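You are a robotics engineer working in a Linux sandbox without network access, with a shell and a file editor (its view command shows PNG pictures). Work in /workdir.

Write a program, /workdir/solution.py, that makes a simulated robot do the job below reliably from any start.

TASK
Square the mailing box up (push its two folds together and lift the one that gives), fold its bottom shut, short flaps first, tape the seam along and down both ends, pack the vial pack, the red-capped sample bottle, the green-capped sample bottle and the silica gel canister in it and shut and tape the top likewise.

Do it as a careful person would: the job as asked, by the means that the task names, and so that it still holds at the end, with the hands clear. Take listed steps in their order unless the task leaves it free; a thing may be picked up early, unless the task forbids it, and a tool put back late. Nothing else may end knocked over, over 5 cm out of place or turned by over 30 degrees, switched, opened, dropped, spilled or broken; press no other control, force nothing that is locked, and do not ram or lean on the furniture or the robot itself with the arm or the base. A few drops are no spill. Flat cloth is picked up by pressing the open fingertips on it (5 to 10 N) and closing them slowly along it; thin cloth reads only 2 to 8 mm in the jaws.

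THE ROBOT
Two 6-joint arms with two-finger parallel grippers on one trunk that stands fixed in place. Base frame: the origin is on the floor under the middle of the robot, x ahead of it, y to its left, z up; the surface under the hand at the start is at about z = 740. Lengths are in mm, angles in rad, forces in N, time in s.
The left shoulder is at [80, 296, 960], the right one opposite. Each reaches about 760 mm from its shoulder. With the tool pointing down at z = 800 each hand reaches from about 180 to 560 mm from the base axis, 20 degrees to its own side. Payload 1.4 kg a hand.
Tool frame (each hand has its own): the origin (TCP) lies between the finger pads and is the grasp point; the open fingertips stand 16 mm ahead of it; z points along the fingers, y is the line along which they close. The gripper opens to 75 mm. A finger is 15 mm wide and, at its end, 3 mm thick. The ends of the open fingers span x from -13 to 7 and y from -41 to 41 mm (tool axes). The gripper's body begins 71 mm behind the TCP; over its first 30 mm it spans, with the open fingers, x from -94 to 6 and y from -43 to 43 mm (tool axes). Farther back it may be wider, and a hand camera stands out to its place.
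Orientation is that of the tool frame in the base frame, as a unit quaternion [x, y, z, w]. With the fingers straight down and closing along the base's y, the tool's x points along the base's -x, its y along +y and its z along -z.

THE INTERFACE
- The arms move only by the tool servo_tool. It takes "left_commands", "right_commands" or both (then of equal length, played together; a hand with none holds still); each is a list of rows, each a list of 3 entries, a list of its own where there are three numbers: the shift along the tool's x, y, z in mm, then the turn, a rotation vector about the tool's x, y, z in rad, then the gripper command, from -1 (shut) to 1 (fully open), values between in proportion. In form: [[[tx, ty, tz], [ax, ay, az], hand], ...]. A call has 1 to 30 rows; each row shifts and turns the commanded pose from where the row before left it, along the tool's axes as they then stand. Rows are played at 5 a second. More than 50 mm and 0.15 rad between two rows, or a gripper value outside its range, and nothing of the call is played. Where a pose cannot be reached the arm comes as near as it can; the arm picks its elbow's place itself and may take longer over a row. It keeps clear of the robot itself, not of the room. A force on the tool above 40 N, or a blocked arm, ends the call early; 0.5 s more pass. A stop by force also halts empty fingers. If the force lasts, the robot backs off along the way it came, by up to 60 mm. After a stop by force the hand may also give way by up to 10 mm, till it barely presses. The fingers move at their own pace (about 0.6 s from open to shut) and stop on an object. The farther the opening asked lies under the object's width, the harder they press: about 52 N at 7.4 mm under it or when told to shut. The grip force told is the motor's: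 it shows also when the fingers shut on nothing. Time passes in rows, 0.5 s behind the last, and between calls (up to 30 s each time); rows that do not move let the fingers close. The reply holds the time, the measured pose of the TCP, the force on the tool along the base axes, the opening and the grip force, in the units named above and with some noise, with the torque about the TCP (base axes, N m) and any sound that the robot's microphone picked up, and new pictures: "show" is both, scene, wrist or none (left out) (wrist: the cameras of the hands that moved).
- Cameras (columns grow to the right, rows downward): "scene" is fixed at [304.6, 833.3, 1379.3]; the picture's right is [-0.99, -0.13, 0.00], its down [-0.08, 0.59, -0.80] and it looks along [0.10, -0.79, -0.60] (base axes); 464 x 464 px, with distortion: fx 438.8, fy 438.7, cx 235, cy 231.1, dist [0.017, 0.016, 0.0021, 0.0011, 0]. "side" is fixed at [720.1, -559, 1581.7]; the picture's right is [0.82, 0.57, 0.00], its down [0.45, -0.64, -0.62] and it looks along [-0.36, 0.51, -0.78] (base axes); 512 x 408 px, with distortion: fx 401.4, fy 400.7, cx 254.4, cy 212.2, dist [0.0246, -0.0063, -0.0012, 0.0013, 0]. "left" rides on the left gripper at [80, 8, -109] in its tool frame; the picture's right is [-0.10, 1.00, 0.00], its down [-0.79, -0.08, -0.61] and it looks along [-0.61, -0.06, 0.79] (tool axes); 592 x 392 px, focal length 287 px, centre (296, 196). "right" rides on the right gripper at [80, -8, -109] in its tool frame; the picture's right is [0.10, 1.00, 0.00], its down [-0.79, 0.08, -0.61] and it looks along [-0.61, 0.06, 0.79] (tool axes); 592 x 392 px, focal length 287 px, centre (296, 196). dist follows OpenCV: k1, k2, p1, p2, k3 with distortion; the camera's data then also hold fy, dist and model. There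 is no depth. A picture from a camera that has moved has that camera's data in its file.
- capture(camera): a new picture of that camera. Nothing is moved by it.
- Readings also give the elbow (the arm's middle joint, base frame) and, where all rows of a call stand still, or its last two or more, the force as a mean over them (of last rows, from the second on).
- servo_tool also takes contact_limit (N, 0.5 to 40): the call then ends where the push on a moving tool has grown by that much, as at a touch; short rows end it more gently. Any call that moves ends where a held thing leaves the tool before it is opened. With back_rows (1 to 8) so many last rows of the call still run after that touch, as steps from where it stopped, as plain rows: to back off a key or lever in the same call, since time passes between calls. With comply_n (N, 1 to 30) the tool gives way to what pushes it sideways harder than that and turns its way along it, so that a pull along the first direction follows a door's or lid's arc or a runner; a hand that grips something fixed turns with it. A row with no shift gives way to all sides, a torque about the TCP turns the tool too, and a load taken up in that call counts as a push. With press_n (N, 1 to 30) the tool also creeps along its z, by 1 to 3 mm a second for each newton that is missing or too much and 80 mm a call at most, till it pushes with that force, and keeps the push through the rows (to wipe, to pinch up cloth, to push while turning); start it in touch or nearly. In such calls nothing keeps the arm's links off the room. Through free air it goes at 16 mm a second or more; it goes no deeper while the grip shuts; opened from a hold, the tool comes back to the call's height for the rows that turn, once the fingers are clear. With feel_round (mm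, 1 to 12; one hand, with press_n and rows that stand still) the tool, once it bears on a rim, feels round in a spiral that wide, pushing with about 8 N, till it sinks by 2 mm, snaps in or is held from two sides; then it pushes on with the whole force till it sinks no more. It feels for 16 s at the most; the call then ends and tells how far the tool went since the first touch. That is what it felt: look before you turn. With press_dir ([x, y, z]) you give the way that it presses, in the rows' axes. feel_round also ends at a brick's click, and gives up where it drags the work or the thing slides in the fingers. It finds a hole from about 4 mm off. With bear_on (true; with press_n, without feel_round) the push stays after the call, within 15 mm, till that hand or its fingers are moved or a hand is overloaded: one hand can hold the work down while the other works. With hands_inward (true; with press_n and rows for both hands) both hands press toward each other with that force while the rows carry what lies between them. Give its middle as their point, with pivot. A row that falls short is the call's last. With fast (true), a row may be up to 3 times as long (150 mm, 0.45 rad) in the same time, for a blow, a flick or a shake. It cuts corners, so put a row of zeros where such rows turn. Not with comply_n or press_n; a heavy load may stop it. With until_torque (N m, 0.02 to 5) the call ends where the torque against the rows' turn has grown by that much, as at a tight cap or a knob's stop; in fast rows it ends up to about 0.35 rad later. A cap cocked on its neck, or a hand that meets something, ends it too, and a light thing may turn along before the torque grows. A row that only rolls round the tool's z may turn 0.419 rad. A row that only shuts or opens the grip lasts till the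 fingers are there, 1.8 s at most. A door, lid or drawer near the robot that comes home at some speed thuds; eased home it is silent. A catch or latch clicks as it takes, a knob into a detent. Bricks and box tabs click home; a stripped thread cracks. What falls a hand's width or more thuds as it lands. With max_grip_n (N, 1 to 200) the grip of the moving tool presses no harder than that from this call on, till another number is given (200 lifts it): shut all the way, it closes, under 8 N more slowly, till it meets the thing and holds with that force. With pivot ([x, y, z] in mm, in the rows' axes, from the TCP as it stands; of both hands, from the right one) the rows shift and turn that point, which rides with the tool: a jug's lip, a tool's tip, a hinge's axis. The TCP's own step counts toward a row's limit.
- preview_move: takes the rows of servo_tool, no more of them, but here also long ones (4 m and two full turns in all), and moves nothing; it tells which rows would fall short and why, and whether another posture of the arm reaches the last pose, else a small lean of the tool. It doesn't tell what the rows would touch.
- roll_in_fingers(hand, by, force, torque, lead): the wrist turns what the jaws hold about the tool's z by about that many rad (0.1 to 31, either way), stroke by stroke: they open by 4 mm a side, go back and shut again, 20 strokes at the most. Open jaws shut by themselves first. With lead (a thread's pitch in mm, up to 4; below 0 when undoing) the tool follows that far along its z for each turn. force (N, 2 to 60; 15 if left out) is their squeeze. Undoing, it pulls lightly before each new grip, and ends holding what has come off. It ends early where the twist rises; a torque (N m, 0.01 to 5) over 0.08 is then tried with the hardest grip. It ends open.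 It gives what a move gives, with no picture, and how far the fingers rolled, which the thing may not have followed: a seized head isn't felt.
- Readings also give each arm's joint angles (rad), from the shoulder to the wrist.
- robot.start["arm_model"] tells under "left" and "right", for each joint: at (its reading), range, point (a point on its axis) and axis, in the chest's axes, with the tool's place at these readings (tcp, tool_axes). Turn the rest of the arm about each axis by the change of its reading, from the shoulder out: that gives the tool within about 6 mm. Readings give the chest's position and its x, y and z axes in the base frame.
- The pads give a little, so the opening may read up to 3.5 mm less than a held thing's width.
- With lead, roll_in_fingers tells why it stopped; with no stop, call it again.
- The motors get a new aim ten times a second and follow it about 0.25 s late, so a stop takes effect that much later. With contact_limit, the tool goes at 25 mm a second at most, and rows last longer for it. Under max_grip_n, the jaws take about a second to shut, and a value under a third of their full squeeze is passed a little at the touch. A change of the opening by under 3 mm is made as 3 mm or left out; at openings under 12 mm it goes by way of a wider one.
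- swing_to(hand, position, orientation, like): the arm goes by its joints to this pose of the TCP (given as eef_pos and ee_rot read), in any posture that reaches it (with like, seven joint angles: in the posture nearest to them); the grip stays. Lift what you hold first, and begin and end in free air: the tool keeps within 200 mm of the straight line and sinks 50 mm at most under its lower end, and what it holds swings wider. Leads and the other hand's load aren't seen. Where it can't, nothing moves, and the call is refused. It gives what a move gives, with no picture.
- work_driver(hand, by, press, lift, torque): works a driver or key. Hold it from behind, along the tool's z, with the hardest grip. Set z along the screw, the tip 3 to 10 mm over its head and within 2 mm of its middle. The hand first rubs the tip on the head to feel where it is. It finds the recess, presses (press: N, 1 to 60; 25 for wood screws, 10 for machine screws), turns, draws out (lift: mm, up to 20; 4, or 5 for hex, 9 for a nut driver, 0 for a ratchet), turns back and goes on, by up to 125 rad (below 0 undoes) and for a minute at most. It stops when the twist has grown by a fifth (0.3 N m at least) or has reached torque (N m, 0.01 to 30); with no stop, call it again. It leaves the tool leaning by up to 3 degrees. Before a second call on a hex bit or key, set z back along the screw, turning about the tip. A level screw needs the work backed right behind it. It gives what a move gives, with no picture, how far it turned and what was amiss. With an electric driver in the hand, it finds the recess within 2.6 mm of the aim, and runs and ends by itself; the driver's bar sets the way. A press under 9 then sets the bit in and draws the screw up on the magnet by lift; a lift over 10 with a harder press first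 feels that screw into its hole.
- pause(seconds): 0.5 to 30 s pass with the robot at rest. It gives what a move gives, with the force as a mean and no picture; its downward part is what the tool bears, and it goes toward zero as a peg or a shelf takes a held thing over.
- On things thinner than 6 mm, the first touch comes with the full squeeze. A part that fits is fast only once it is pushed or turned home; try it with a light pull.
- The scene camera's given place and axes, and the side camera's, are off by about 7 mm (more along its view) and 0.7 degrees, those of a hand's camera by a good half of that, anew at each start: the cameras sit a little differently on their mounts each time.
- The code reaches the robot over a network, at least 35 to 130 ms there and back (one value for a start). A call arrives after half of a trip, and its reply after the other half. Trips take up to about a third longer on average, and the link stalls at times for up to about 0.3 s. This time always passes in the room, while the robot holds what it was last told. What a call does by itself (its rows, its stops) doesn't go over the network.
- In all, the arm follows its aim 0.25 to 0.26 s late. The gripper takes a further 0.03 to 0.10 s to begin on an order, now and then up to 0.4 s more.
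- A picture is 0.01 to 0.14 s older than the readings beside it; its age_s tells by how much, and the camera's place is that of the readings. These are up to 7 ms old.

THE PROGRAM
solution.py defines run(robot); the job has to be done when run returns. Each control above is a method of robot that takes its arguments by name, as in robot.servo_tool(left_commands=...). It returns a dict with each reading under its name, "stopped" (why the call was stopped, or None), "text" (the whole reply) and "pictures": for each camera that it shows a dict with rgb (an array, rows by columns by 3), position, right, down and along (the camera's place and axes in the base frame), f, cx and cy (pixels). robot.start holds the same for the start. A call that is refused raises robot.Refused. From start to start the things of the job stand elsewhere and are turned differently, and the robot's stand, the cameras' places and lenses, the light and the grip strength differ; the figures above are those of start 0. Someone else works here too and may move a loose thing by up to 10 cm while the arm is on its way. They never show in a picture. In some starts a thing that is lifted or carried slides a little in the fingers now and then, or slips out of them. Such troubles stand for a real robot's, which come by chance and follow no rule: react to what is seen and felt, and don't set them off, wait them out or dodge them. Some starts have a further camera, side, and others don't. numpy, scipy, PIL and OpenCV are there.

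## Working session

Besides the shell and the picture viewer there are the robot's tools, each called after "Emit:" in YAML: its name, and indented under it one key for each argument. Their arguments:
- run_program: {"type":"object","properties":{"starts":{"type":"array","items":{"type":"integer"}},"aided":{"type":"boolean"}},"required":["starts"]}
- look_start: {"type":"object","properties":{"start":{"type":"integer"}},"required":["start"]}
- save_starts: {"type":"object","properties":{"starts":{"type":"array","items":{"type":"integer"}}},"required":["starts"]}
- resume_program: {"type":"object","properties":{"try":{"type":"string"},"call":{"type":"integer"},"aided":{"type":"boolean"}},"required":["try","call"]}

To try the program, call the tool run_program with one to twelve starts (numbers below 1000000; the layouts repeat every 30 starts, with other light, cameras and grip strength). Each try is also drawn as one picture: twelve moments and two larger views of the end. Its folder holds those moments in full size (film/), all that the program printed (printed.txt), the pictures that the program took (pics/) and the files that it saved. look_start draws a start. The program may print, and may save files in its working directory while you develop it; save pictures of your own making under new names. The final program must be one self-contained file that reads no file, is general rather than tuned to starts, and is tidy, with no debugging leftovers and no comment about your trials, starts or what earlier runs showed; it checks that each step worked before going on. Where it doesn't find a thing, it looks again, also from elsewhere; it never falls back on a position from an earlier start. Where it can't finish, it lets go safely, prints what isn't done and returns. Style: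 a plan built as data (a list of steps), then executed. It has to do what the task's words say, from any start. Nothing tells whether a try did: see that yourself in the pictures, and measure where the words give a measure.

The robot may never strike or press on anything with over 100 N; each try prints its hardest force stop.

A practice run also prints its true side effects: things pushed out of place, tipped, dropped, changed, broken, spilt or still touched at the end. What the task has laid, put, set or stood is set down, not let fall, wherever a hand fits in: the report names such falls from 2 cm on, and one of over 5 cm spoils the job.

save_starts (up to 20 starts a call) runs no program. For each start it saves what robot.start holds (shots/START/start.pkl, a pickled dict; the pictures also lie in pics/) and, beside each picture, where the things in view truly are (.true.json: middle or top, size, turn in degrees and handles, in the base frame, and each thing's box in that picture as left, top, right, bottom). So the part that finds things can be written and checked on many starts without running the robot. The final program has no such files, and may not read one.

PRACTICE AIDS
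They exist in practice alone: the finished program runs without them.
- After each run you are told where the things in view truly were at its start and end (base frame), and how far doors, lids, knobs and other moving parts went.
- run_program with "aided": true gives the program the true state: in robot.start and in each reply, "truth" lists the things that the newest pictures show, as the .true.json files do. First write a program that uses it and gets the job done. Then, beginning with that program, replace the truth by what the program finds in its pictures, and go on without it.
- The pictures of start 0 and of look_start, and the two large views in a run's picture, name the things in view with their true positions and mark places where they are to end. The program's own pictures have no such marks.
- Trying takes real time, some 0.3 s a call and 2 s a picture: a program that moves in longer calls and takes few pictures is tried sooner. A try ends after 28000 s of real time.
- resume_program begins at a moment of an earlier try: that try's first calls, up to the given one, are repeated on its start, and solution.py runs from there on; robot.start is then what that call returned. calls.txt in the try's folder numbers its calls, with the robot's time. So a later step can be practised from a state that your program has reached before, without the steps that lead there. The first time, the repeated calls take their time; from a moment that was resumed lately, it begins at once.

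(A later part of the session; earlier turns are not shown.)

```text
truly, parts that move: mailing box back bottom flap turns from 90 (shut) to 0 (open) degrees: 0 at the start, -15.8 to 90.3 on the way, 90 at the end; mailing box back wall turns from 90 (shut) to 0 (open) degrees: 178 at the start, 45 to 178 on the way, 92.2 at the end; mailing box right bottom flap turns from 90 (shut) to 0 (open) degrees: -0 at the start, -0 to 148.2 on the way, 89.7 at the end; mailing box right wall turns from 90 (shut) to 0 (open) degrees: 2 at the start, 2 to 135 on the way, 87.8 at the end; mailing box back top flap turns from 90 (shut) to 0 (open) degrees: 0 at the start, 0 to 90.3 on the way, 89.9 at the end; mailing box front bottom flap turns from 90 (shut) to 0 (open) degrees: 0 at the start, -1.4 to 90.3 on the way, 90.1 at the end; mailing box right top flap turns from 90 (shut) to 0 (open) degrees: -0 at the start, -0 to 146.5 on the way, 91 at the end; mailing box left bottom flap turns from 90 (shut) to 0 (open) degrees: 0 at the start, 0 to 155.7 on the way, 89.7 at the end
The box is packed, shut and taped.

start 191: the program ran to its end; ended at 1152 s after 563 calls; force stops 0; side effects: none; picture: runs/097_start191/film.png
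truly, at the start (base frame, mm): mailing box middle [442.0, 7.0, 742.0], turned -89.0 degrees; vial pack middle [592.0, 193.0, 759.0], turned 38.0 degrees; mailing box inside top [397.0, 7.0, 828.0], turned -89.0 degrees; red-capped sample bottle middle [412.0, -353.0, 775.0], turned -10.0 degrees; green-capped sample bottle middle [636.0, 77.0, 775.0], turned -174.0 degrees; silica gel canister middle [369.0, 200.0, 761.0], turned 58.0 degrees; mailing box back bottom flap middle [350.0, -163.0, 752.0], turned to 0.0 degrees (shut 90.0, open 0.0); mailing box front bottom flap middle [348.0, 6.0, 742.0], turned to 0.0 degrees (shut 90.0, open 0.0); mailing box left bottom flap middle [352.0, 42.0, 749.0], turned to 0.0 degrees (shut 90.0, open 0.0); mailing box back wall middle [444.0, -163.0, 752.0], turned to 178.0 degrees (shut 90.0, open 0.0); mailing box left wall middle [442.0, 42.0, 749.0], turned to 2.0 degrees (shut 90.0, open 0.0); mailing box back top flap middle [538.0, -162.0, 752.0], turned to 0.0 degrees (shut 90.0, open 0.0); mailing box front top flap middle [536.0, 8.0, 742.0], turned to 0.0 degrees (shut 90.0, open 0.0); mailing box left top flap middle [532.0, 43.0, 749.0], turned to 0.0 degrees (shut 90.0, open 0.0)
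truly, at the end (base frame, mm): mailing box middle [498.0, -87.0, 792.0], turned -59.0 degrees; vial pack middle [467.0, -102.0, 764.0], turned -59.0 degrees; red-capped sample bottle middle [423.0, -112.0, 780.0], turned 117.0 degrees; green-capped sample bottle middle [387.0, -135.0, 780.0], turned 159.0 degrees; silica gel canister middle [424.0, -155.0, 766.0], turned 28.0 degrees; mailing box back top flap middle [390.0, -159.0, 843.0], turned to 90.1 degrees (shut 90.0, open 0.0); mailing box right top flap middle [464.0, -202.0, 838.0], turned to 91.9 degrees (shut 90.0, open 0.0); mailing box back wall middle [352.0, -181.0, 792.0], turned to 92.2 degrees (shut 90.0, open 0.0); mailing box left top flap middle [387.0, -65.0, 836.0], turned to 93.6 degrees (shut 90.0, open 0.0); mailing box front top flap middle [461.0, -109.0, 843.0], turned to 90.3 degrees (shut 90.0, open 0.0); mailing box right wall middle [488.0, -239.0, 792.0], turned to 87.8 degrees (shut 90.0, open 0.0); mailing box left wall middle [363.0, -29.0, 792.0], turned to 87.8 degrees (shut 90.0, open 0.0); mailing box right bottom flap middle [464.0, -202.0, 745.0], turned to 89.7 degrees (shut 90.0, open 0.0)
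truly, parts that move: mailing box back bottom flap turns from 90 (shut) to 0 (open) degrees: 0 at the start, -15.9 to 90.3 on the way, 90 at the end; mailing box front bottom flap turns from 90 (shut) to 0 (open) degrees: 0 at the start, -3.9 to 90.4 on the way, 90 at the end; mailing box left bottom flap turns from 90 (shut) to 0 (open) degrees: 0 at the start, 0 to 158 on the way, 89.7 at the end; mailing box back wall turns from 90 (shut) to 0 (open) degrees: 178 at the start, 45 to 178 on the way, 92.2 at the end; mailing box left wall turns from 90 (shut) to 0 (open) degrees: 2 at the start, 2 to 135 on the way, 87.8 at the end; mailing box back top flap turns from 90 (shut) to 0 (open) degrees: 0 at the start, 0 to 90.3 on the way, 90.1 at the end; mailing box front top flap turns from 90 (shut) to 0 (open) degrees: 0 at the start, -15.7 to 90.4 on the way, 90.3 at the end; mailing box left top flap turns from 90 (shut) to 0 (open) degrees: 0 at the start, 0 to 154 on the way, 93.6 at the end
The box is packed, shut and taped.

start 192: the program ran to its end; ended at 1150 s after 567 calls; force stops 0; side effects: none; picture: runs/097_start192/film.png
truly, at the start (base frame, mm): mailing box middle [439.0, 11.0, 742.0], turned -92.0 degrees; vial pack middle [480.0, 272.0, 759.0], turned 146.0 degrees; mailing box inside top [395.0, 13.0, 828.0], turned -92.0 degrees; red-capped sample bottle middle [606.0, -317.0, 775.0], turned -116.0 degrees; green-capped sample bottle middle [626.0, 257.0, 775.0], turned -30.0 degrees; silica gel canister middle [587.0, 182.0, 761.0], turned 165.0 degrees; mailing box back bottom flap middle [339.0, -155.0, 752.0], turned to 0.0 degrees (shut 90.0, open 0.0); mailing box right bottom flap middle [341.0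, -190.0, 745.0], turned to -0.0 degrees (shut 90.0, open 0.0); mailing box back wall middle [433.0, -159.0, 752.0], turned to 178.0 degrees (shut 90.0, open 0.0); mailing box right wall middle [431.0, -194.0, 745.0], turned to 2.0 degrees (shut 90.0, open 0.0); mailing box front bottom flap middle [346.0, 15.0, 742.0], turned to 0.0 degrees (shut 90.0, open 0.0); mailing box left bottom flap middle [351.0, 50.0, 749.0], turned to 0.0 degrees (shut 90.0, open 0.0); mailing box back top flap middle [526.0, -163.0, 752.0], turned to 0.0 degrees (shut 90.0, open 0.0); mailing box left wall middle [441.0, 46.0, 749.0], turned to 2.0 degrees (shut 90.0, open 0.0); mailing box right top flap middle [521.0, -197.0, 745.0], turned to -0.0 degrees (shut 90.0, open 0.0); mailing box front top flap middle [533.0, 7.0, 742.0], turned to 0.0 degrees (shut 90.0, open 0.0)
truly, at the end (base frame, mm): mailing box middle [499.0, -95.0, 792.0], turned -59.0 degrees; vial pack middle [472.0, -114.0, 766.0], turned 121.0 degrees; red-capped sample bottle middle [428.0, -122.0, 778.0], turned 5.0 degrees; mailing box back top flap middle [389.0, -165.0, 843.0], turned to 90.1 degrees (shut 90.0, open 0.0); mailing box right top flap middle [465.0, -209.0, 838.0], turned to 91.8 degrees (shut 90.0, open 0.0); mailing box back wall middle [352.0, -188.0, 792.0], turned to 91.3 degrees (shut 90.0, open 0.0); mailing box left top flap middle [386.0, -73.0, 836.0], turned to 93.8 degrees (shut 90.0, open 0.0); mailing box front top flap middle [462.0, -118.0, 843.0], turned to 90.4 degrees (shut 90.0, open 0.0); mailing box right wall middle [488.0, -246.0, 792.0], turned to 88.7 degrees (shut 90.0, open 0.0); mailing box left wall middle [363.0, -37.0, 792.0], turned to 88.7 degrees (shut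 90.0, open 0.0); blue tape gun middle [511.0, -466.0, 769.0], turned 6.0 degrees
truly, parts that move: mailing box back bottom flap turns from 90 (shut) to 0 (open) degrees: 0 at the start, -15.2 to 90.4 on the way, 89.9 at the end; mailing box right bottom flap turns from 90 (shut) to 0 (open) degrees: -0 at the start, -0 to 152.7 on the way, 89.7 at the end; mailing box back wall turns from 90 (shut) to 0 (open) degrees: 178 at the start, 45 to 178 on the way, 91.3 at the end; mailing box right wall turns from 90 (shut) to 0 (open) degrees: 2 at the start, 2 to 135 on the way, 88.7 at the end; mailing box front bottom flap turns from 90 (shut) to 0 (open) degrees: 0 at the start, -0.2 to 90.4 on the way, 89.9 at the end; mailing box left bottom flap turns from 90 (shut) to 0 (open) degrees: 0 at the start, 0 to 151.9 on the way, 89.7 at the end; mailing box back top flap turns from 90 (shut) to 0 (open) degrees: 0 at the start, 0 to 90.3 on the way, 90.1 at the end; mailing box left wall turns from 90 (shut) to 0 (open) degrees: 2 at the start, 2 to 135 on the way, 88.7 at the end
make room: green-capped sample bottle: there is no room to take the green-capped sample bottle
The box is packed, shut and taped.

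start 193: the program ran to its end; ended at 1220 s after 623 calls; force stops 0; side effects: none; picture: runs/097_start193/film.png
truly, at the start (base frame, mm): mailing box middle [441.0, 11.0, 742.0], turned -3.0 degrees; vial pack middle [380.0, 309.0, 759.0], turned -81.0 degrees; mailing box inside top [438.0, -34.0, 828.0], turned -3.0 degrees; red-capped sample bottle middle [495.0, -197.0, 775.0], turned 66.0 degrees; green-capped sample bottle middle [311.0, 257.0, 775.0], turned -93.0 degrees; silica gel canister middle [421.0, 194.0, 761.0], turned 66.0 degrees; mailing box left bottom flap middle [401.0, -77.0, 749.0], turned to 0.0 degrees (shut 90.0, open 0.0); mailing box left top flap middle [411.0, 103.0, 749.0], turned to 0.0 degrees (shut 90.0, open 0.0); mailing box left wall middle [406.0, 13.0, 749.0], turned to 2.0 degrees (shut 90.0, open 0.0); mailing box front top flap middle [447.0, 104.0, 742.0], turned to 0.0 degrees (shut 90.0, open 0.0); mailing box front bottom flap middle [436.0, -83.0, 742.0], turned to 0.0 degrees (shut 90.0, open 0.0); mailing box back top flap middle [616.0, 94.0, 752.0], turned to 0.0 degrees (shut 90.0, open 0.0); mailing box back bottom flap middle [605.0, -93.0, 752.0], turned to 0.0 degrees (shut 90.0, open 0.0); mailing box back wall middle [611.0, 1.0, 752.0], turned to 178.0 degrees (shut 90.0, open 0.0); mailing box right bottom flap middle [640.0, -91.0, 745.0], turned to -0.0 degrees (shut 90.0, open 0.0)
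truly, at the end (base frame, mm): mailing box middle [496.0, -91.0, 792.0], turned -59.0 degrees; mailing box back top flap middle [387.0, -164.0, 843.0], turned to 90.0 degrees (shut 90.0, open 0.0); mailing box right top flap middle [463.0, -207.0, 838.0], turned to 90.8 degrees (shut 90.0, open 0.0); mailing box back wall middle [350.0, -186.0, 792.0], turned to 92.1 degrees (shut 90.0, open 0.0); mailing box left top flap middle [383.0, -71.0, 836.0], turned to 94.1 degrees (shut 90.0, open 0.0); mailing box front top flap middle [459.0, -113.0, 843.0], turned to 90.3 degrees (shut 90.0, open 0.0); mailing box right wall middle [486.0, -243.0, 792.0], turned to 87.9 degrees (shut 90.0, open 0.0); mailing box left wall middle [360.0, -35.0, 792.0], turned to 87.9 degrees (shut 90.0, open 0.0)
truly, parts that move: mailing box left bottom flap turns from 90 (shut) to 0 (open) degrees: 0 at the start, 0 to 154 on the way, 89.7 at the end; mailing box left top flap turns from 90 (shut) to 0 (open) degrees: 0 at the start, -0.1 to 154.9 on the way, 94.1 at the end; mailing box left wall turns from 90 (shut) to 0 (open) degrees: 2 at the start, 2 to 135 on the way, 87.9 at the end; mailing box front top flap turns from 90 (shut) to 0 (open) degrees: 0 at the start, -15.2 to 90.4 on the way, 90.3 at the end; mailing box front bottom flap turns from 90 (shut) to 0 (open) degrees: 0 at the start, -1.4 to 90.4 on the way, 90 at the end; mailing box back top flap turns from 90 (shut) to 0 (open) degrees: 0 at the start, -0.1 to 90.3 on the way, 90 at the end; mailing box back bottom flap turns from 90 (shut) to 0 (open) degrees: 0 at the start, -15.9 to 90.3 on the way, 90 at the end; mailing box back wall turns from 90 (shut) to 0 (open) degrees: 178 at the start, 45 to 178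 on the way, 92.1 at the end
The box is packed, shut and taped.

start 194: the program ran to its end; ended at 1197 s after 563 calls; force stops 0; side effects: none; picture: runs/097_start194/film.png
truly, at the start (base frame, mm): mailing box middle [524.0, -156.0, 742.0], turned -93.0 degrees; vial pack middle [403.0, 125.0, 759.0], turned 103.0 degrees; mailing box inside top [480.0, -154.0, 828.0], turned -93.0 degrees; red-capped sample bottle middle [309.0, -212.0, 775.0], turned -100.0 degrees; green-capped sample bottle middle [490.0, 183.0, 775.0], turned 18.0 degrees; silica gel canister middle [326.0, -107.0, 761.0], turned 34.0 degrees; mailing box front bottom flap middle [430.0, -151.0, 742.0], turned to 0.0 degrees (shut 90.0, open 0.0); mailing box left bottom flap middle [436.0, -116.0, 749.0], turned to 0.0 degrees (shut 90.0, open 0.0); mailing box back bottom flap middle [422.0, -321.0, 752.0], turned to 0.0 degrees (shut 90.0, open 0.0); mailing box right bottom flap middle [424.0, -356.0, 745.0], turned to -0.0 degrees (shut 90.0, open 0.0); mailing box left wall middle [526.0, -121.0, 749.0], turned to 2.0 degrees (shut 90.0, open 0.0); mailing box back wall middle [515.0, -326.0, 752.0], turned to 178.0 degrees (shut 90.0, open 0.0); mailing box right wall middle [514.0, -361.0, 745.0], turned to 2.0 degrees (shut 90.0, open 0.0); mailing box left top flap middle [616.0, -125.0, 749.0], turned to 0.0 degrees (shut 90.0, open 0.0); mailing box front top flap middle [618.0, -161.0, 742.0], turned to 0.0 degrees (shut 90.0, open 0.0); mailing box back top flap middle [609.0, -330.0, 752.0], turned to 0.0 degrees (shut 90.0, open 0.0)
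truly, at the end (base frame, mm): mailing box middle [500.0, -97.0, 792.0], turned -59.0 degrees; red-capped sample bottle middle [447.0, -154.0, 780.0], turned 42.0 degrees; green-capped sample bottle middle [408.0, -177.0, 780.0], turned -28.0 degrees; silica gel canister middle [410.0, -133.0, 766.0], turned 107.0 degrees; mailing box back top flap middle [392.0, -170.0, 843.0], turned to 90.0 degrees (shut 90.0, open 0.0); mailing box right top flap middle [467.0, -212.0, 837.0], turned to 93.0 degrees (shut 90.0, open 0.0); mailing box back wall middle [355.0, -192.0, 792.0], turned to 92.2 degrees (shut 90.0, open 0.0); mailing box left top flap middle [388.0, -76.0, 838.0], turned to 91.0 degrees (shut 90.0, open 0.0); mailing box front top flap middle [463.0, -119.0, 843.0], turned to 90.3 degrees (shut 90.0, open 0.0); mailing box right wall middle [491.0, -249.0, 792.0], turned to 87.8 degrees (shut 90.0, open 0.0); mailing box back bottom flap middle [392.0, -170.0, 742.0], turned to 90.0 degrees (shut 90.0, open 0.0); mailing box left wall middle [364.0, -40.0, 792.0], turned to 87.8 degrees (shut 90.0, open 0.0); mailing box right bottom flap middle [467.0, -212.0, 745.0], turned to 89.7 degrees (shut 90.0, open 0.0); mailing box front bottom flap middle [463.0, -119.0, 742.0], turned to 90.0 degrees (shut 90.0, open 0.0)
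truly, parts that move: mailing box front bottom flap turns from 90 (shut) to 0 (open) degrees: 0 at the start, -0.7 to 90.3 on the way, 90 at the end; mailing box left bottom flap turns from 90 (shut) to 0 (open) degrees: 0 at the start, 0 to 150.9 on the way, 89.7 at the end; mailing box back bottom flap turns from 90 (shut) to 0 (open) degrees: 0 at the start, -16.2 to 90.3 on the way, 90 at the end; mailing box right bottom flap turns from 90 (shut) to 0 (open) degrees: -0 at the start, -0 to 151.5 on the way, 89.7 at the end; mailing box left wall turns from 90 (shut) to 0 (open) degrees: 2 at the start, 2 to 135 on the way, 87.8 at the end; mailing box back wall turns from 90 (shut) to 0 (open) degrees: 178 at the start, 45 to 178 on the way, 92.2 at the end; mailing box right wall turns from 90 (shut) to 0 (open) degrees: 2 at the start, 2 to 135 on the way, 87.8 at the end; mailing box left top flap turns from 90 (shut) to 0 (open) degrees: 0 at the start, 0 to 150 on the way, 91 at the end
The box is packed, shut and taped.

start 195: the program ran to its end; ended at 1097 s after 585 calls; force stops 0; side effects: post done was dropped, not set down; green-capped sample bottle was let fall 5 cm into its place; picture: runs/097_start195/film.png
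truly, at the start (base frame, mm): mailing box middle [460.0, 5.0, 742.0], turned -90.0 degrees; vial pack middle [532.0, 170.0, 759.0], turned -170.0 degrees; mailing box inside top [415.0, 5.0, 828.0], turned -90.0 degrees; red-capped sample bottle middle [312.0, -313.0, 775.0], turned -61.0 degrees; green-capped sample bottle middle [638.0, 181.0, 775.0], turned -172.0 degrees; silica gel canister middle [385.0, 313.0, 761.0], turned 95.0 degrees; mailing box back bottom flap middle [366.0, -165.0, 752.0], turned to 0.0 degrees (shut 90.0, open 0.0); mailing box front bottom flap middle [366.0, 5.0, 742.0], turned to 0.0 degrees (shut 90.0, open 0.0); mailing box right bottom flap middle [370.0, -200.0, 745.0], turned to -0.0 degrees (shut 90.0, open 0.0); mailing box left bottom flap middle [370.0, 40.0, 749.0], turned to 0.0 degrees (shut 90.0, open 0.0); mailing box back wall middle [460.0, -165.0, 752.0], turned to 178.0 degrees (shut 90.0, open 0.0); mailing box left wall middle [460.0, 40.0, 749.0], turned to 2.0 degrees (shut 90.0, open 0.0); mailing box right wall middle [460.0, -200.0, 745.0], turned to 2.0 degrees (shut 90.0, open 0.0); mailing box left top flap middle [550.0, 40.0, 749.0], turned to 0.0 degrees (shut 90.0, open 0.0); mailing box back top flap middle [554.0, -165.0, 752.0], turned to 0.0 degrees (shut 90.0, open 0.0); mailing box right top flap middle [550.0, -200.0, 745.0], turned to -0.0 degrees (shut 90.0, open 0.0)
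truly, at the end (base frame, mm): mailing box middle [490.0, 23.0, 792.0], turned -71.0 degrees; vial pack middle [458.0, 10.0, 766.0], turned 109.0 degrees; red-capped sample bottle middle [413.0, 11.0, 779.0], turned 48.0 degrees; green-capped sample bottle middle [378.0, -11.0, 762.0], turned 44.0 degrees; silica gel canister middle [399.0, 396.0, 761.0], turned 109.0 degrees; mailing box left top flap middle [370.0, 107.0, 882.0], turned to 0.9 degrees (shut 90.0, open 0.0); mailing box right top flap middle [449.0, -123.0, 882.0], turned to -0.1 degrees (shut 90.0, open 0.0); mailing box back top flap middle [327.0, -39.0, 886.0], turned to -0.8 degrees (shut 90.0, open 0.0); mailing box left wall middle [370.0, 107.0, 792.0], turned to 87.7 degrees (shut 90.0, open 0.0); mailing box front top flap middle [492.0, 24.0, 886.0], turned to -2.4 degrees (shut 90.0, open 0.0); mailing box right wall middle [448.0, -123.0, 792.0], turned to 87.7 degrees (shut 90.0, open 0.0); mailing box back wall middle [328.0, -39.0, 792.0], turned to 92.3 degrees (shut 90.0, open 0.0); mailing box left bottom flap middle [385.0, 67.0, 746.0], turned to 89.9 degrees (shut 90.0, open 0.0); mailing box right bottom flap middle [433.0, -83.0, 746.0], turned to 89.9 degrees (shut 90.0, open 0.0); mailing box back bottom flap middle [369.0, -25.0, 742.0], turned to 90.0 degrees (shut 90.0, open 0.0); blue tape gun middle [483.0, -462.0, 769.0], turned 70.0 degrees
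truly, parts that move: mailing box back bottom flap turns from 90 (shut) to 0 (open) degrees: 0 at the start, -14.1 to 90.3 on the way, 90 at the end; mailing box front bottom flap turns from 90 (shut) to 0 (open) degrees: 0 at the start, 0 to 90.4 on the way, 90.2 at the end; mailing box right bottom flap turns from 90 (shut) to 0 (open) degrees: -0 at the start, -0 to 148.9 on the way, 89.9 at the end; mailing box left bottom flap turns from 90 (shut) to 0 (open) degrees: 0 at the start, 0 to 154.4 on the way, 89.9 at the end; mailing box back wall turns from 90 (shut) to 0 (open) degrees: 178 at the start, 45 to 178 on the way, 92.3 at the end; mailing box left wall turns from 90 (shut) to 0 (open) degrees: 2 at the start, 2 to 135 on the way, 87.7 at the end; mailing box right wall turns from 90 (shut) to 0 (open) degrees: 2 at the start, 2 to 135 on the way, 87.7 at the end; mailing box left top flap turns from 90 (shut) to 0 (open) degrees: 0 at the start, 0 to 2.8 on the way, 0.9 at the end
pack the green-capped sample bottle: a move was cut short (stopped in row 8 (left hand): the held thing left the tool; the commanded pose is now the measured one)
pack the green-capped sample bottle: a move was cut short (stopped in row 7 (left hand): the held thing left the tool; the commanded pose is now the measured one)
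pack the green-capped sample bottle: the green-capped sample bottle is not to be seen in the box
pack the green-capped sample bottle: there is no way to set the green-capped sample bottle aside
pack the green-capped sample bottle: there is no way to set the green-capped sample bottle aside
pack the green-capped sample bottle: there is no way to set the green-capped sample bottle aside
pack the green-capped sample bottle: there is no way to set the green-capped sample bottle aside
Not done: pack the green-capped sample bottle; pack the silica gel canister; top: fold the short flaps; top: fold the far long flap; top: fold the near long flap; top: tape the seam; put the tape gun back

start 196: the program ran to its end; ended at 601 s after 319 calls; force stops 0; side effects: none; picture: runs/097_start196/film.png
truly, at the start (base frame, mm): mailing box middle [493.0, 33.0, 742.0], turned -77.0 degrees; vial pack middle [559.0, 294.0, 759.0], turned -172.0 degrees; mailing box inside top [450.0, 24.0, 828.0], turned -77.0 degrees; red-capped sample bottle middle [336.0, -287.0, 775.0], turned -86.0 degrees; green-capped sample bottle middle [517.0, 371.0, 775.0], turned 166.0 degrees; silica gel canister middle [383.0, 214.0, 761.0], turned 37.0 degrees; mailing box left bottom flap middle [398.0, 48.0, 749.0], turned to 0.0 degrees (shut 90.0, open 0.0); mailing box front bottom flap middle [402.0, 13.0, 742.0], turned to 0.0 degrees (shut 90.0, open 0.0); mailing box back bottom flap middle [439.0, -153.0, 752.0], turned to 0.0 degrees (shut 90.0, open 0.0); mailing box right bottom flap middle [450.0, -186.0, 745.0], turned to -0.0 degrees (shut 90.0, open 0.0); mailing box left wall middle [486.0, 68.0, 749.0], turned to 2.0 degrees (shut 90.0, open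 0.0); mailing box back wall middle [530.0, -133.0, 752.0], turned to 178.0 degrees (shut 90.0, open 0.0); mailing box right wall middle [538.0, -167.0, 745.0], turned to 2.0 degrees (shut 90.0, open 0.0); mailing box left top flap middle [574.0, 87.0, 749.0], turned to 0.0 degrees (shut 90.0, open 0.0); mailing box front top flap middle [585.0, 54.0, 742.0], turned to 0.0 degrees (shut 90.0, open 0.0); mailing box back top flap middle [622.0, -112.0, 752.0], turned to 0.0 degrees (shut 90.0, open 0.0)
truly, at the end (base frame, mm): vial pack middle [387.0, 357.0, 759.0], turned -154.0 degrees; mailing box inside top [410.0, 179.0, 828.0], turned -92.0 degrees; red-capped sample bottle middle [356.0, -470.0, 775.0], turned -119.0 degrees; green-capped sample bottle middle [513.0, 386.0, 775.0], turned 165.0 degrees; silica gel canister middle [369.0, 459.0, 761.0], turned 81.0 degrees; mailing box left bottom flap middle [366.0, 216.0, 749.0], turned to 0.1 degrees (shut 90.0, open 0.0); mailing box front bottom flap middle [361.0, 181.0, 742.0], turned to 0.1 degrees (shut 90.0, open 0.0); mailing box left wall middle [456.0, 212.0, 749.0], turned to 2.0 degrees (shut 90.0, open 0.0); mailing box back bottom flap middle [353.0, 12.0, 751.0], turned to 0.3 degrees (shut 90.0, open 0.0); mailing box right bottom flap middle [356.0, -24.0, 745.0], turned to 0.0 degrees (shut 90.0, open 0.0); mailing box back wall middle [447.0, 8.0, 752.0], turned to 178.0 degrees (shut 90.0, open 0.0); blue tape gun middle [488.0, -476.0, 769.0], turned 75.0 degrees; mailing box left top flap middle [546.0, 209.0, 749.0], turned to -0.1 degrees (shut 90.0, open 0.0); mailing box right wall middle [446.0, -28.0, 745.0], turned to 2.0 degrees (shut 90.0, open 0.0); mailing box front top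 flap middle [548.0, 173.0, 742.0], turned to 0.2 degrees (shut 90.0, open 0.0)
truly, parts that move: mailing box left bottom flap turns from 90 (shut) to 0 (open) degrees: 0 at the start, 0 to 0.4 on the way, 0.1 at the end; mailing box front bottom flap turns from 90 (shut) to 0 (open) degrees: 0 at the start, -0.1 to 0.1 on the way, 0.1 at the end; mailing box back bottom flap turns from 90 (shut) to 0 (open) degrees: 0 at the start, 0 to 0.7 on the way, 0.3 at the end; mailing box right bottom flap turns from 90 (shut) to 0 (open) degrees: -0 at the start, -0.3 to -0 on the way, 0 at the end; mailing box left wall turns from 90 (shut) to 0 (open) degrees: 2 at the start, 2 to 2 on the way, 2 at the end; mailing box back wall turns from 90 (shut) to 0 (open) degrees: 178 at the start, 178 to 178 on the way, 178 at the end; mailing box right wall turns from 90 (shut) to 0 (open) degrees: 2 at the start, 2 to 2 on the way, 2 at the end; mailing box left top flap turns from 90 (shut) to 0 (open) degrees: 0 at the start, -0.1 to 0.1 on the way, -0.1 at the end
square the box up: the fold did not give
square the box up: a move was cut short (stopped in row 1 (right hand): the arm was blocked (hand on something outside); the commanded pose is now the measured one)
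square the box up: a move was cut short (stopped in row 1 (right hand): the arm was blocked (hand on something outside); the commanded pose is now the measured one)
square the box up: a move was cut short (stopped in row 1 (right hand): the arm was blocked (hand on something outside); the commanded pose is now the measured one)
square the box up: a finger has slipped over its fold
square the box up: a finger has slipped over its fold
square the box up: a finger has slipped over its fold
Not done: square the box up; stand it bottom up; bottom: fold the short flaps; bottom: fold the far long flap; bottom: fold the near long flap; bottom: tape the seam; tip it onto its side; stand it on its bottom; pack the vial pack; pack the red-capped sample bottle; pack the green-capped sample bottle; pack the silica gel canister; top: fold the short flaps; top: fold the far long flap; top: fold the near long flap; top: tape the seam; put the tape gun back
```

```bash
cd /workdir; ls; ls runs 2>/dev/null | tail -5; cat src/k_pack.py
```

```text
__pycache__
bd
col.py
exp
kin.py
lg
lib.py
lib_old.py
mk
mont.py
pic
pics
runs
shots
solution.py
src
start0
tmp
vis.py
097_start192
097_start193
097_start194
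097_start195
097_start196
# ---------------------------------------------------------------- packing

FLOOR = TABLE + 7
Berth = namedtuple("Berth", "along across roll pitch", defaults=(0, 0))
Berth.__doc__ = "A place of the tool in the box. Roll leans the fingers toward the far wall, pitch toward the other hand's end."
BERTHS = {VIALS.name: (Berth(0, -22, 14), Berth(0, -46, 14)),
          RED.name: (Berth(19, 18), Berth(20, -10)),
          GREEN.name: (Berth(-12, 37), Berth(18, 35)),
          CANISTER.name: (Berth(-37, 16, 0, 15), Berth(-18, 13, 0, 8))}


def in_box(job, hand, berth, height):
    """The tool pointing down into the box and closing across it."""
    frame = lid(job.box)
    rotation = frame[:3, :3] @ turn(X, -berth.roll) @ axes(-Z, SIDE[hand] * X) @ turn(Y, -berth.pitch)
    return pose(level(carry(frame, vec(job.mirror * berth.along, berth.across, 0)), FLOOR + height), rotation)


def look_inside(job, hand, forms):
    """Looks into the box for a thing, from one place after another. Returns its form, and its place or None."""
    for across in (0, -30, 30):
        job.rig.travel(**{hand: above(job, hand, in_box(job, hand, Berth(0, across), 0), 215, OPEN)})
        form, place = best_form(forms, [job.rig.view(hand)], vacant(job, forms[0], job.box.middle, 130), FLOOR - 2)
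        if place is not None and beyond_walls(job.box, place[:3, 3]) < 0:
            tell(f"inside {across} {form.height} {carry(inverse(lid(job.box)), place[:3, 3])[:2]}")
            return form, place
    return forms[0], None


def lower_in(job, hand, kind):
    """Brings the thing down where there is room, moves it over to its berth and stands it there."""
    rig, height = job.rig, pick(job, hand, kind)
    entry, berth = (in_box(job, hand, b, height * cos(b.roll + b.pitch) + kind.width / 2 * sin(b.roll + b.pitch))
                    for b in BERTHS[kind.name])
    rig.move(**{hand: above(job, hand, rig.tool(hand), FLOOR + height + 213 - rig.point(hand)[2])})
    rig.travel(pace=30, **{hand: above(job, hand, entry, 215)})
    check_hold(job, hand, kind)
    rig.move(pace=15, **{hand: [above(job, hand, entry, up) for up in (170, 130, 95)]})
    rig.settle(**{hand: above(job, hand, entry, 75)})
    rig.move(pace=10, **{hand: [above(job, hand, entry, up) for up in (40, 12)]})
    rig.move(pace=6, **{hand: Goal(shifted(berth, 10 * Z))})
    rig.settle(**{hand: Goal(shifted(berth, 7 * Z))})
    rig.move_on(hand, shifted(berth, 7 * Z), shifted(berth, -2 * Z), 5)
    release(job, hand, 14)
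    rig.move(pace=12, **{hand: Goal(shifted(berth, (106 - height) * Z))})
    rig.move(pace=15, **{hand: [above(job, hand, in_box(job, hand, Berth(0, 0), 0), up) for up in (140, 180, 215)]})


def pack(job, kind):
    """Stands the thing near the middle of the box, where the short flaps will pass it."""
    job.mirror = job.mirror or SIDE[nearest_hands(job.things[CANISTER.name])[0]]
    if kind.name not in job.packed:
        if grasp_pose(job, nearest_hands(job.things[kind.name])[0], kind, job.things[kind.name])[1] < LEAST_ROOM:
            set_aside(job, kind)
        hand = nearest_hands(job.things[kind.name])[0]
        lower_in(job, hand, kind)
        place = look_inside(job, hand, [kind])[1]
        if place is None:
            job.astray[kind.name] = job.box.middle
            raise Trouble(f"the {kind.name} is not to be seen in the box")
        job.things[kind.name] = place
        job.packed.add(kind.name)
        overlook(job, hand)
    look(job, looseness(15, 6, 3, upper=[5] * 4))
    itell(job, kind)
```

```bash
cd /workdir; cat src/h_box.py; cat src/z_plan.py
```

```text
# ---------------------------------------------------------------- squaring the box and standing it up

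SQUARE_ENOUGH, FOLDING_ANGLE = 78, 109
BOTTOM_PLACE, PACKING_PLACE, TIPPING_PLACE = vec(420, -15, TABLE), vec(410, -10, TABLE), vec(480, 0, TABLE)


def square_up(job):
    """The left hand stops one fold. The right pushes the other toward it and lifts it, well past square, as card springs back."""
    if job.box.shear > SQUARE_ENOUGH:
        return
    flat = job.box.shear < 8
    if flat and job.attempt:
        place_flat_box(job)
    rig, (centre, angle) = job.rig, flat_place(job.box)
    along, slant, most = heading(angle), (40, 34, 48)[job.attempt % 3], 27 + 3 * min(job.attempt, 1)
    job.shapes += [replace(job.box, shear=shear) for shear in (2.2, 30.0, 60.0, 88.0)]

    def leaning(lean):
        return axes(along * sin(lean) - Z * cos(lean), cross(along, Z))

    def stop(force, off=0, up=0):
        return touching(centre - (208 + off) * along + up * Z, leaning(slant), TIP, SHUT, force * along - min(9, force) * Z)

    def span():
        return norm(rig.point("right", TIP - 37.5 * Y) - rig.point("left", TIP))

    def push(force, off=0, up=0):
        return touching(centre + (202 + off) * along + up * Z, leaning(-12), TIP - 37.5 * Y, OPEN, -force * along + np.sign(up - 1) * Z * (force > 0))

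    def cradle(shear, press=0, lift=0, up=0):
        """One finger on the upper wall and one behind the fold press it toward the short wall's foot and swing it on."""
        wall = along * cos(shear) + Z * sin(shear)
        point = centre - (38 - max(0, shear - 85) / 3) * along + (2 * CARD + up) * Z + SHORT * wall
        return touching(point, leaning(-12), TIP + 37.5 * Y, OPEN, lift * (Z * cos(shear) - along * sin(shear)) - press * wall)

    def raise_fold(*stages):
        goals = [cradle(shear, press, 3.5) for shear, press in stages]
        rig.move(pace=10, left=[stop(-goal.force @ along) for goal in goals], right=goals)

    def demand(condition, trouble):
        if not condition:
            rig.move(pace=10, left=[stop(7), stop(0, 20), stop(0, 20, 90)], right=[push(7), push(0, 20), push(0, 20, 90)])
            raise Trouble(trouble)

    if flat:
        rig.travel(left=stop(0, 15, 130), right=push(0, 25, 130))
        rig.move(left=stop(0, 15, 40), right=push(0, 25, 40))
        rig.move(pace=8, hold=1, left=stop(0, 15, -8), right=push(0, 25, -4))
        rig.move(pace=8, hold=1, right=push(5, -15))
        tell(f"stop {rig.point('left', TIP) - centre} {rig.point('right', TIP) - centre}")
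        centre, at_first = centre + along * ((rig.point("left", TIP) - centre) @ along + 203), span()
        for force in (10, 19, most):
            rig.move(pace=12, left=stop(force), right=push(force))
            demand(span() > at_first - 20, "a finger has slipped over its fold")
        rig.move(pace=6, hold=3, left=stop(most), right=push(most, -1, 28))
        raise_fold((20, 20), (30, 14), (45, 10))
        tell(f"span {span()-at_first:.0f}")
        demand(span() < at_first - 14, "the fold did not give")
    else:
        rig.travel(left=stop(0, 15, 130), right=cradle(job.box.shear, up=70))
        rig.move(pace=10, hold=1, left=stop(0, 15, -8), right=[cradle(job.box.shear, up=20), cradle(job.box.shear)])
        centre = centre - 18 * along
    raise_fold(*[(shear, 8) for shear in range(30, 106, 15) if shear > (45 if flat else job.box.shear)])
    rig.move(pace=10, left=stop(0), right=cradle(105, 8, 2))
    rig.move(pace=15, left=[stop(0, 30, 25), stop(0, 65, 130), stop(0, 90, 230)])
    overlook(job, "left")
    rig.move(pace=10, right=[cradle(shear, 4, 4) for shear in (115, 125, 135, 142)])
    rig.pause(5)
    tell("over")
    rig.move(pace=10, right=[cradle(shear) for shear in range(135, 89, -15)] + [cradle(88, up=45)])
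    overlook(job, "right")
    job.box = replace(job.box, shear=88.0)
    look(job, looseness(25, 8, 15))
    if job.box.shear <= SQUARE_ENOUGH:
        raise Trouble("the box has not come up square")


def pinch_card(job):
    job.rig.set_grip("left", SHUT, **HARD)
    if not 1 < job.rig.width("left") < 8:
        raise Trouble("the fingers missed the flap")


def stand_up(job, place):
    """Pinches the upper flap at the near end and tips the box up onto its far end."""
    if upright(job.box):
        return
    rig, box = job.rig, job.box
    standing = upright_box(place, FOLDING_ANGLE, np.array([box.flaps[0], np.zeros(4)]))
    job.shapes.append(standing)
    half = WALL_HEIGHTS[0] / 2 + (FLAP if box.flaps[0, 0] < 45 else 3)
    start, first = level(box.middle, TABLE), azimuth(-box.frame[:3, 2])
    pinch = axes(heading(-32), heading(58))

    def at(tip, pitch, up=0, back=0, grip=None):
        frame = turn(Z, first + wrap(FOLDING_ANGLE - 90 - first) * tip / 90) @ turn(Y, tip)
        middle = start + (place - start) * tip / 90 + (half * sin(tip) + 87 * cos(tip) + up) * Z
        return touching(middle + frame @ vec(-111, 20, 85), frame @ turn(Y, pitch) @ pinch, back * Z, grip)

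    rig.travel(left=at(0, 22, 80, 55, 0.0))
    rig.move(left=at(0, 22, 0, 55))
    rig.move(pace=10, hold=1, left=at(0, 22, 5))
    pinch_card(job)
    rig.move(pace=15, swing=6, left=[at(tip, max(5, 22 - tip / 2), 15) for tip in range(15, 91, 15)])
    rig.move(pace=6, hold=1, left=at(90, 2.5, -3))
    rig.set_grip("left", 0.0)
    rig.move(pace=15, left=at(90, 0, 20, 70))
    overlook(job, *HANDS)
    job.box = standing
    look(job, looseness(25, 10, 5, upper=[8] * 4))
    if not upright(job.box):
        raise Trouble("the box has not come upright")


def lid(box):
    """The frame on the upright box's top: x along the seam toward the left hand, y toward the robot."""
    return pose(box.middle + WALL_HEIGHTS[0] / 2 * Z, box.frame[:3, :3])


def stands_at(box, place, angle, shift, swing):
    """Whether the upright box stands within that shift and swing of a place and an angle."""
    return norm(level(box.middle - place)) < shift and abs(wrap(azimuth(box.frame[:3, 0]) - angle)) < swing


def on_box(job, point, rotation, tip, grip=None, force=NONE):
    """Like touching, but in the axes of the box's top."""
    frame = lid(job.box)
    return touching(carry(frame, point), frame[:3, :3] @ rotation, tip, grip, frame[:3, :3] @ force)


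def face_robot(job):
    """Slides the taped box to where both hands reach its end walls."""
    for _ in range(5):
        frame = lid(job.box)
        centre, angle = frame[:3, 3] + 2 * Z, azimuth(frame[:3, 0])
        if stands_at(job.box, TIPPING_PLACE, 90, 22, 7):
            return
        after = level(TIPPING_PLACE, centre[2])
        slide(job, centre, after, 90 - angle, {hand: 85 * SIDE[hand] * frame[:3, 0] + 15 * frame[:3, 1] for hand in HANDS}, 5)
        overlook(job, *HANDS)
        job.box = upright_box(after, 90, job.box.flaps)
        look(job, looseness(25, 10))
    raise Trouble("the box will not slide into place")


def tip_over(job):
    """Lifts the box between two fingertips, off its middle, so that it swings onto its side with the open end nearest."""
    if not upright(job.box):
        return
    face_robot(job)
    rig, frame = job.rig, lid(job.box)
    start, first = carry(frame, vec(0, 60, -50)), azimuth(frame[:3, 0])
    top, end, back = level(start, 990) + 20 * X, level(start, 884) + 35 * X, heading(first + 90)
    lying = Box(pose(level(end, TABLE + CARD + SHORT / 2), axes(back, cross(Z, back))), 90.0, job.box.flaps[::-1])
    job.shapes += [job.box, lying]

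    def both(*stages):
        return {hand: [at(hand, *stage) for stage in stages] for hand in HANDS}

    def at(hand, point, roll, force=0, gap=0):
        inward, way = -SIDE[hand] * heading(first), heading(first - 90) * cos(50) - Z * sin(50)
        rotation = axes(way * cos(78) + inward * sin(78), -way) @ turn(Z, SIDE[hand] * (128 - roll))
        return touching(point - (124.5 + gap) * inward, rotation, TIP, SHUT, force * inward + 0.6 * Z * (force > 0))

    rig.travel(**{hand: at(hand, start + 110 * Z, 0, 0, 40) for hand in HANDS})
    rig.move(pace=20, **both((start, 0, 0, 30)))
    rig.settle(**{hand: at(hand, start, 0, 0, 10) for hand in HANDS})
    rig.move(pace=8, hold=1, **both((start, 0, 11)))
    rig.move(pace=8, swing=4.5, hold=3, **both((top, 75, 11)))
    tell("top")
    rig.move(pace=8, swing=4.5, hold=1, **both((end, 90, 11)))
    rig.move(pace=10, **both((end, 90, 0, 30), (end + 110 * Z, 90, 0, 40)))
    overlook(job, *HANDS)
    job.box = lying
    look(job, looseness(25, 10, 5))
    if upright(job.box):
        raise Trouble("the box has not tipped over")


# ---------------------------------------------------------------- the plan

Step = namedtuple("Step", "name act arguments tries", defaults=((), 4))


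def shutting(end):
    return [Step(f"{end}: fold the short flaps", fold_short_flaps),
            Step(f"{end}: fold the far long flap", fold_long_flap, (FAR, *CREASING_PLACE)),
            Step(f"{end}: fold the near long flap", fold_long_flap, (NEAR, *TAPING_PLACES[end])),
            Step(f"{end}: tape the seam", tape_seam, TAPING_PLACES[end], 5)]


PLAN = [
    Step("find the box and the things", survey),
    *[Step(f"make room: {kind.name}", make_room, (kind,), 7) for kind in ITEMS],
    Step("slide the flat box into reach", place_flat_box),
    Step("lay the tape gun ready", lay_gun_ready),
    Step("square the box up", square_up, (), 7),
    Step("stand it bottom up", stand_up, (BOTTOM_PLACE,)),
    *shutting("bottom"),
    Step("tip it onto its side", tip_over),
    Step("stand it on its bottom", stand_up, (PACKING_PLACE,)),
    *[Step(f"pack the {kind.name}", pack, (kind,), 7) for kind in ITEMS],
    *shutting("top"),
    Step("put the tape gun back", put_gun_back),
]


def let_go(job):
    """Takes the hands clear, the right one first as the left may be steadying the box, and puts back what they still hold."""
    rig = job.rig
    rig.pause(1)
    for hand in HANDS[::-1]:
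        if hand in job.loads and rig.width(hand) < 8:
            job.astray[job.loads.pop(hand)[0].name] = rig.point(hand)
        tool = rig.tool(hand)
        with suppress(Trouble):
            if hand not in job.loads:
                rig.move(hold=2, **{hand: Goal(tool, opening(rig.width(hand) + 20))})
                tool = tool @ pose(-45 * Z)
            rise = max(0, 1040 - tool[2, 3])
            rig.move(pace=15, **{hand: [above(job, hand, tool, part * rise) for part in (0, 0.33, 0.67, 1)]})
    for hand, (kind, tool) in list(job.loads.items()):
        job.astray[kind.name] = tool[:3, 3]
        if kind is GUN:
            rig.travel(pace=25, right=bearing_gun(job, HALFWAY @ job.gun_in_hand))
            lay_gun(job, job.things[GUN.name])
        else:
            rig.travel(pace=30, **{hand: above(job, hand, tool, 220)})
            set_down(job, hand, kind, tool)
    rig.held = rig.held[:0]
    overlook(job, *HANDS)


def perform(job, step):
    """Tries a step till it has worked. Before each new try the hands let go and the box is looked for afresh."""
    job.shapes = [job.box] if job.box else []
    for job.attempt in range(step.tries):
        try:
            if job.attempt:
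                let_go(job)
                if job.box:
                    look(job, looseness(30, 12, 8, upper=vec(12, 0, 12, 0) * upright(job.box)))
                for kind in (*ITEMS, GUN):
                    if kind.name in job.astray:
                        retrieve(job, kind)
            step.act(job, *step.arguments)
            return True
        except Trouble as trouble:
            print(f"{step.name}: {trouble}")
    return False


def execute(job, steps):
    for number, step in enumerate(steps):
        if not perform(job, step):
            with suppress(Trouble):
                let_go(job)
            print("Not done:", "; ".join(step.name for step in steps[number:]))
            return
    print("The box is packed, shut and taped.")


def run(robot):
    execute(Job(robot), PLAN)
```

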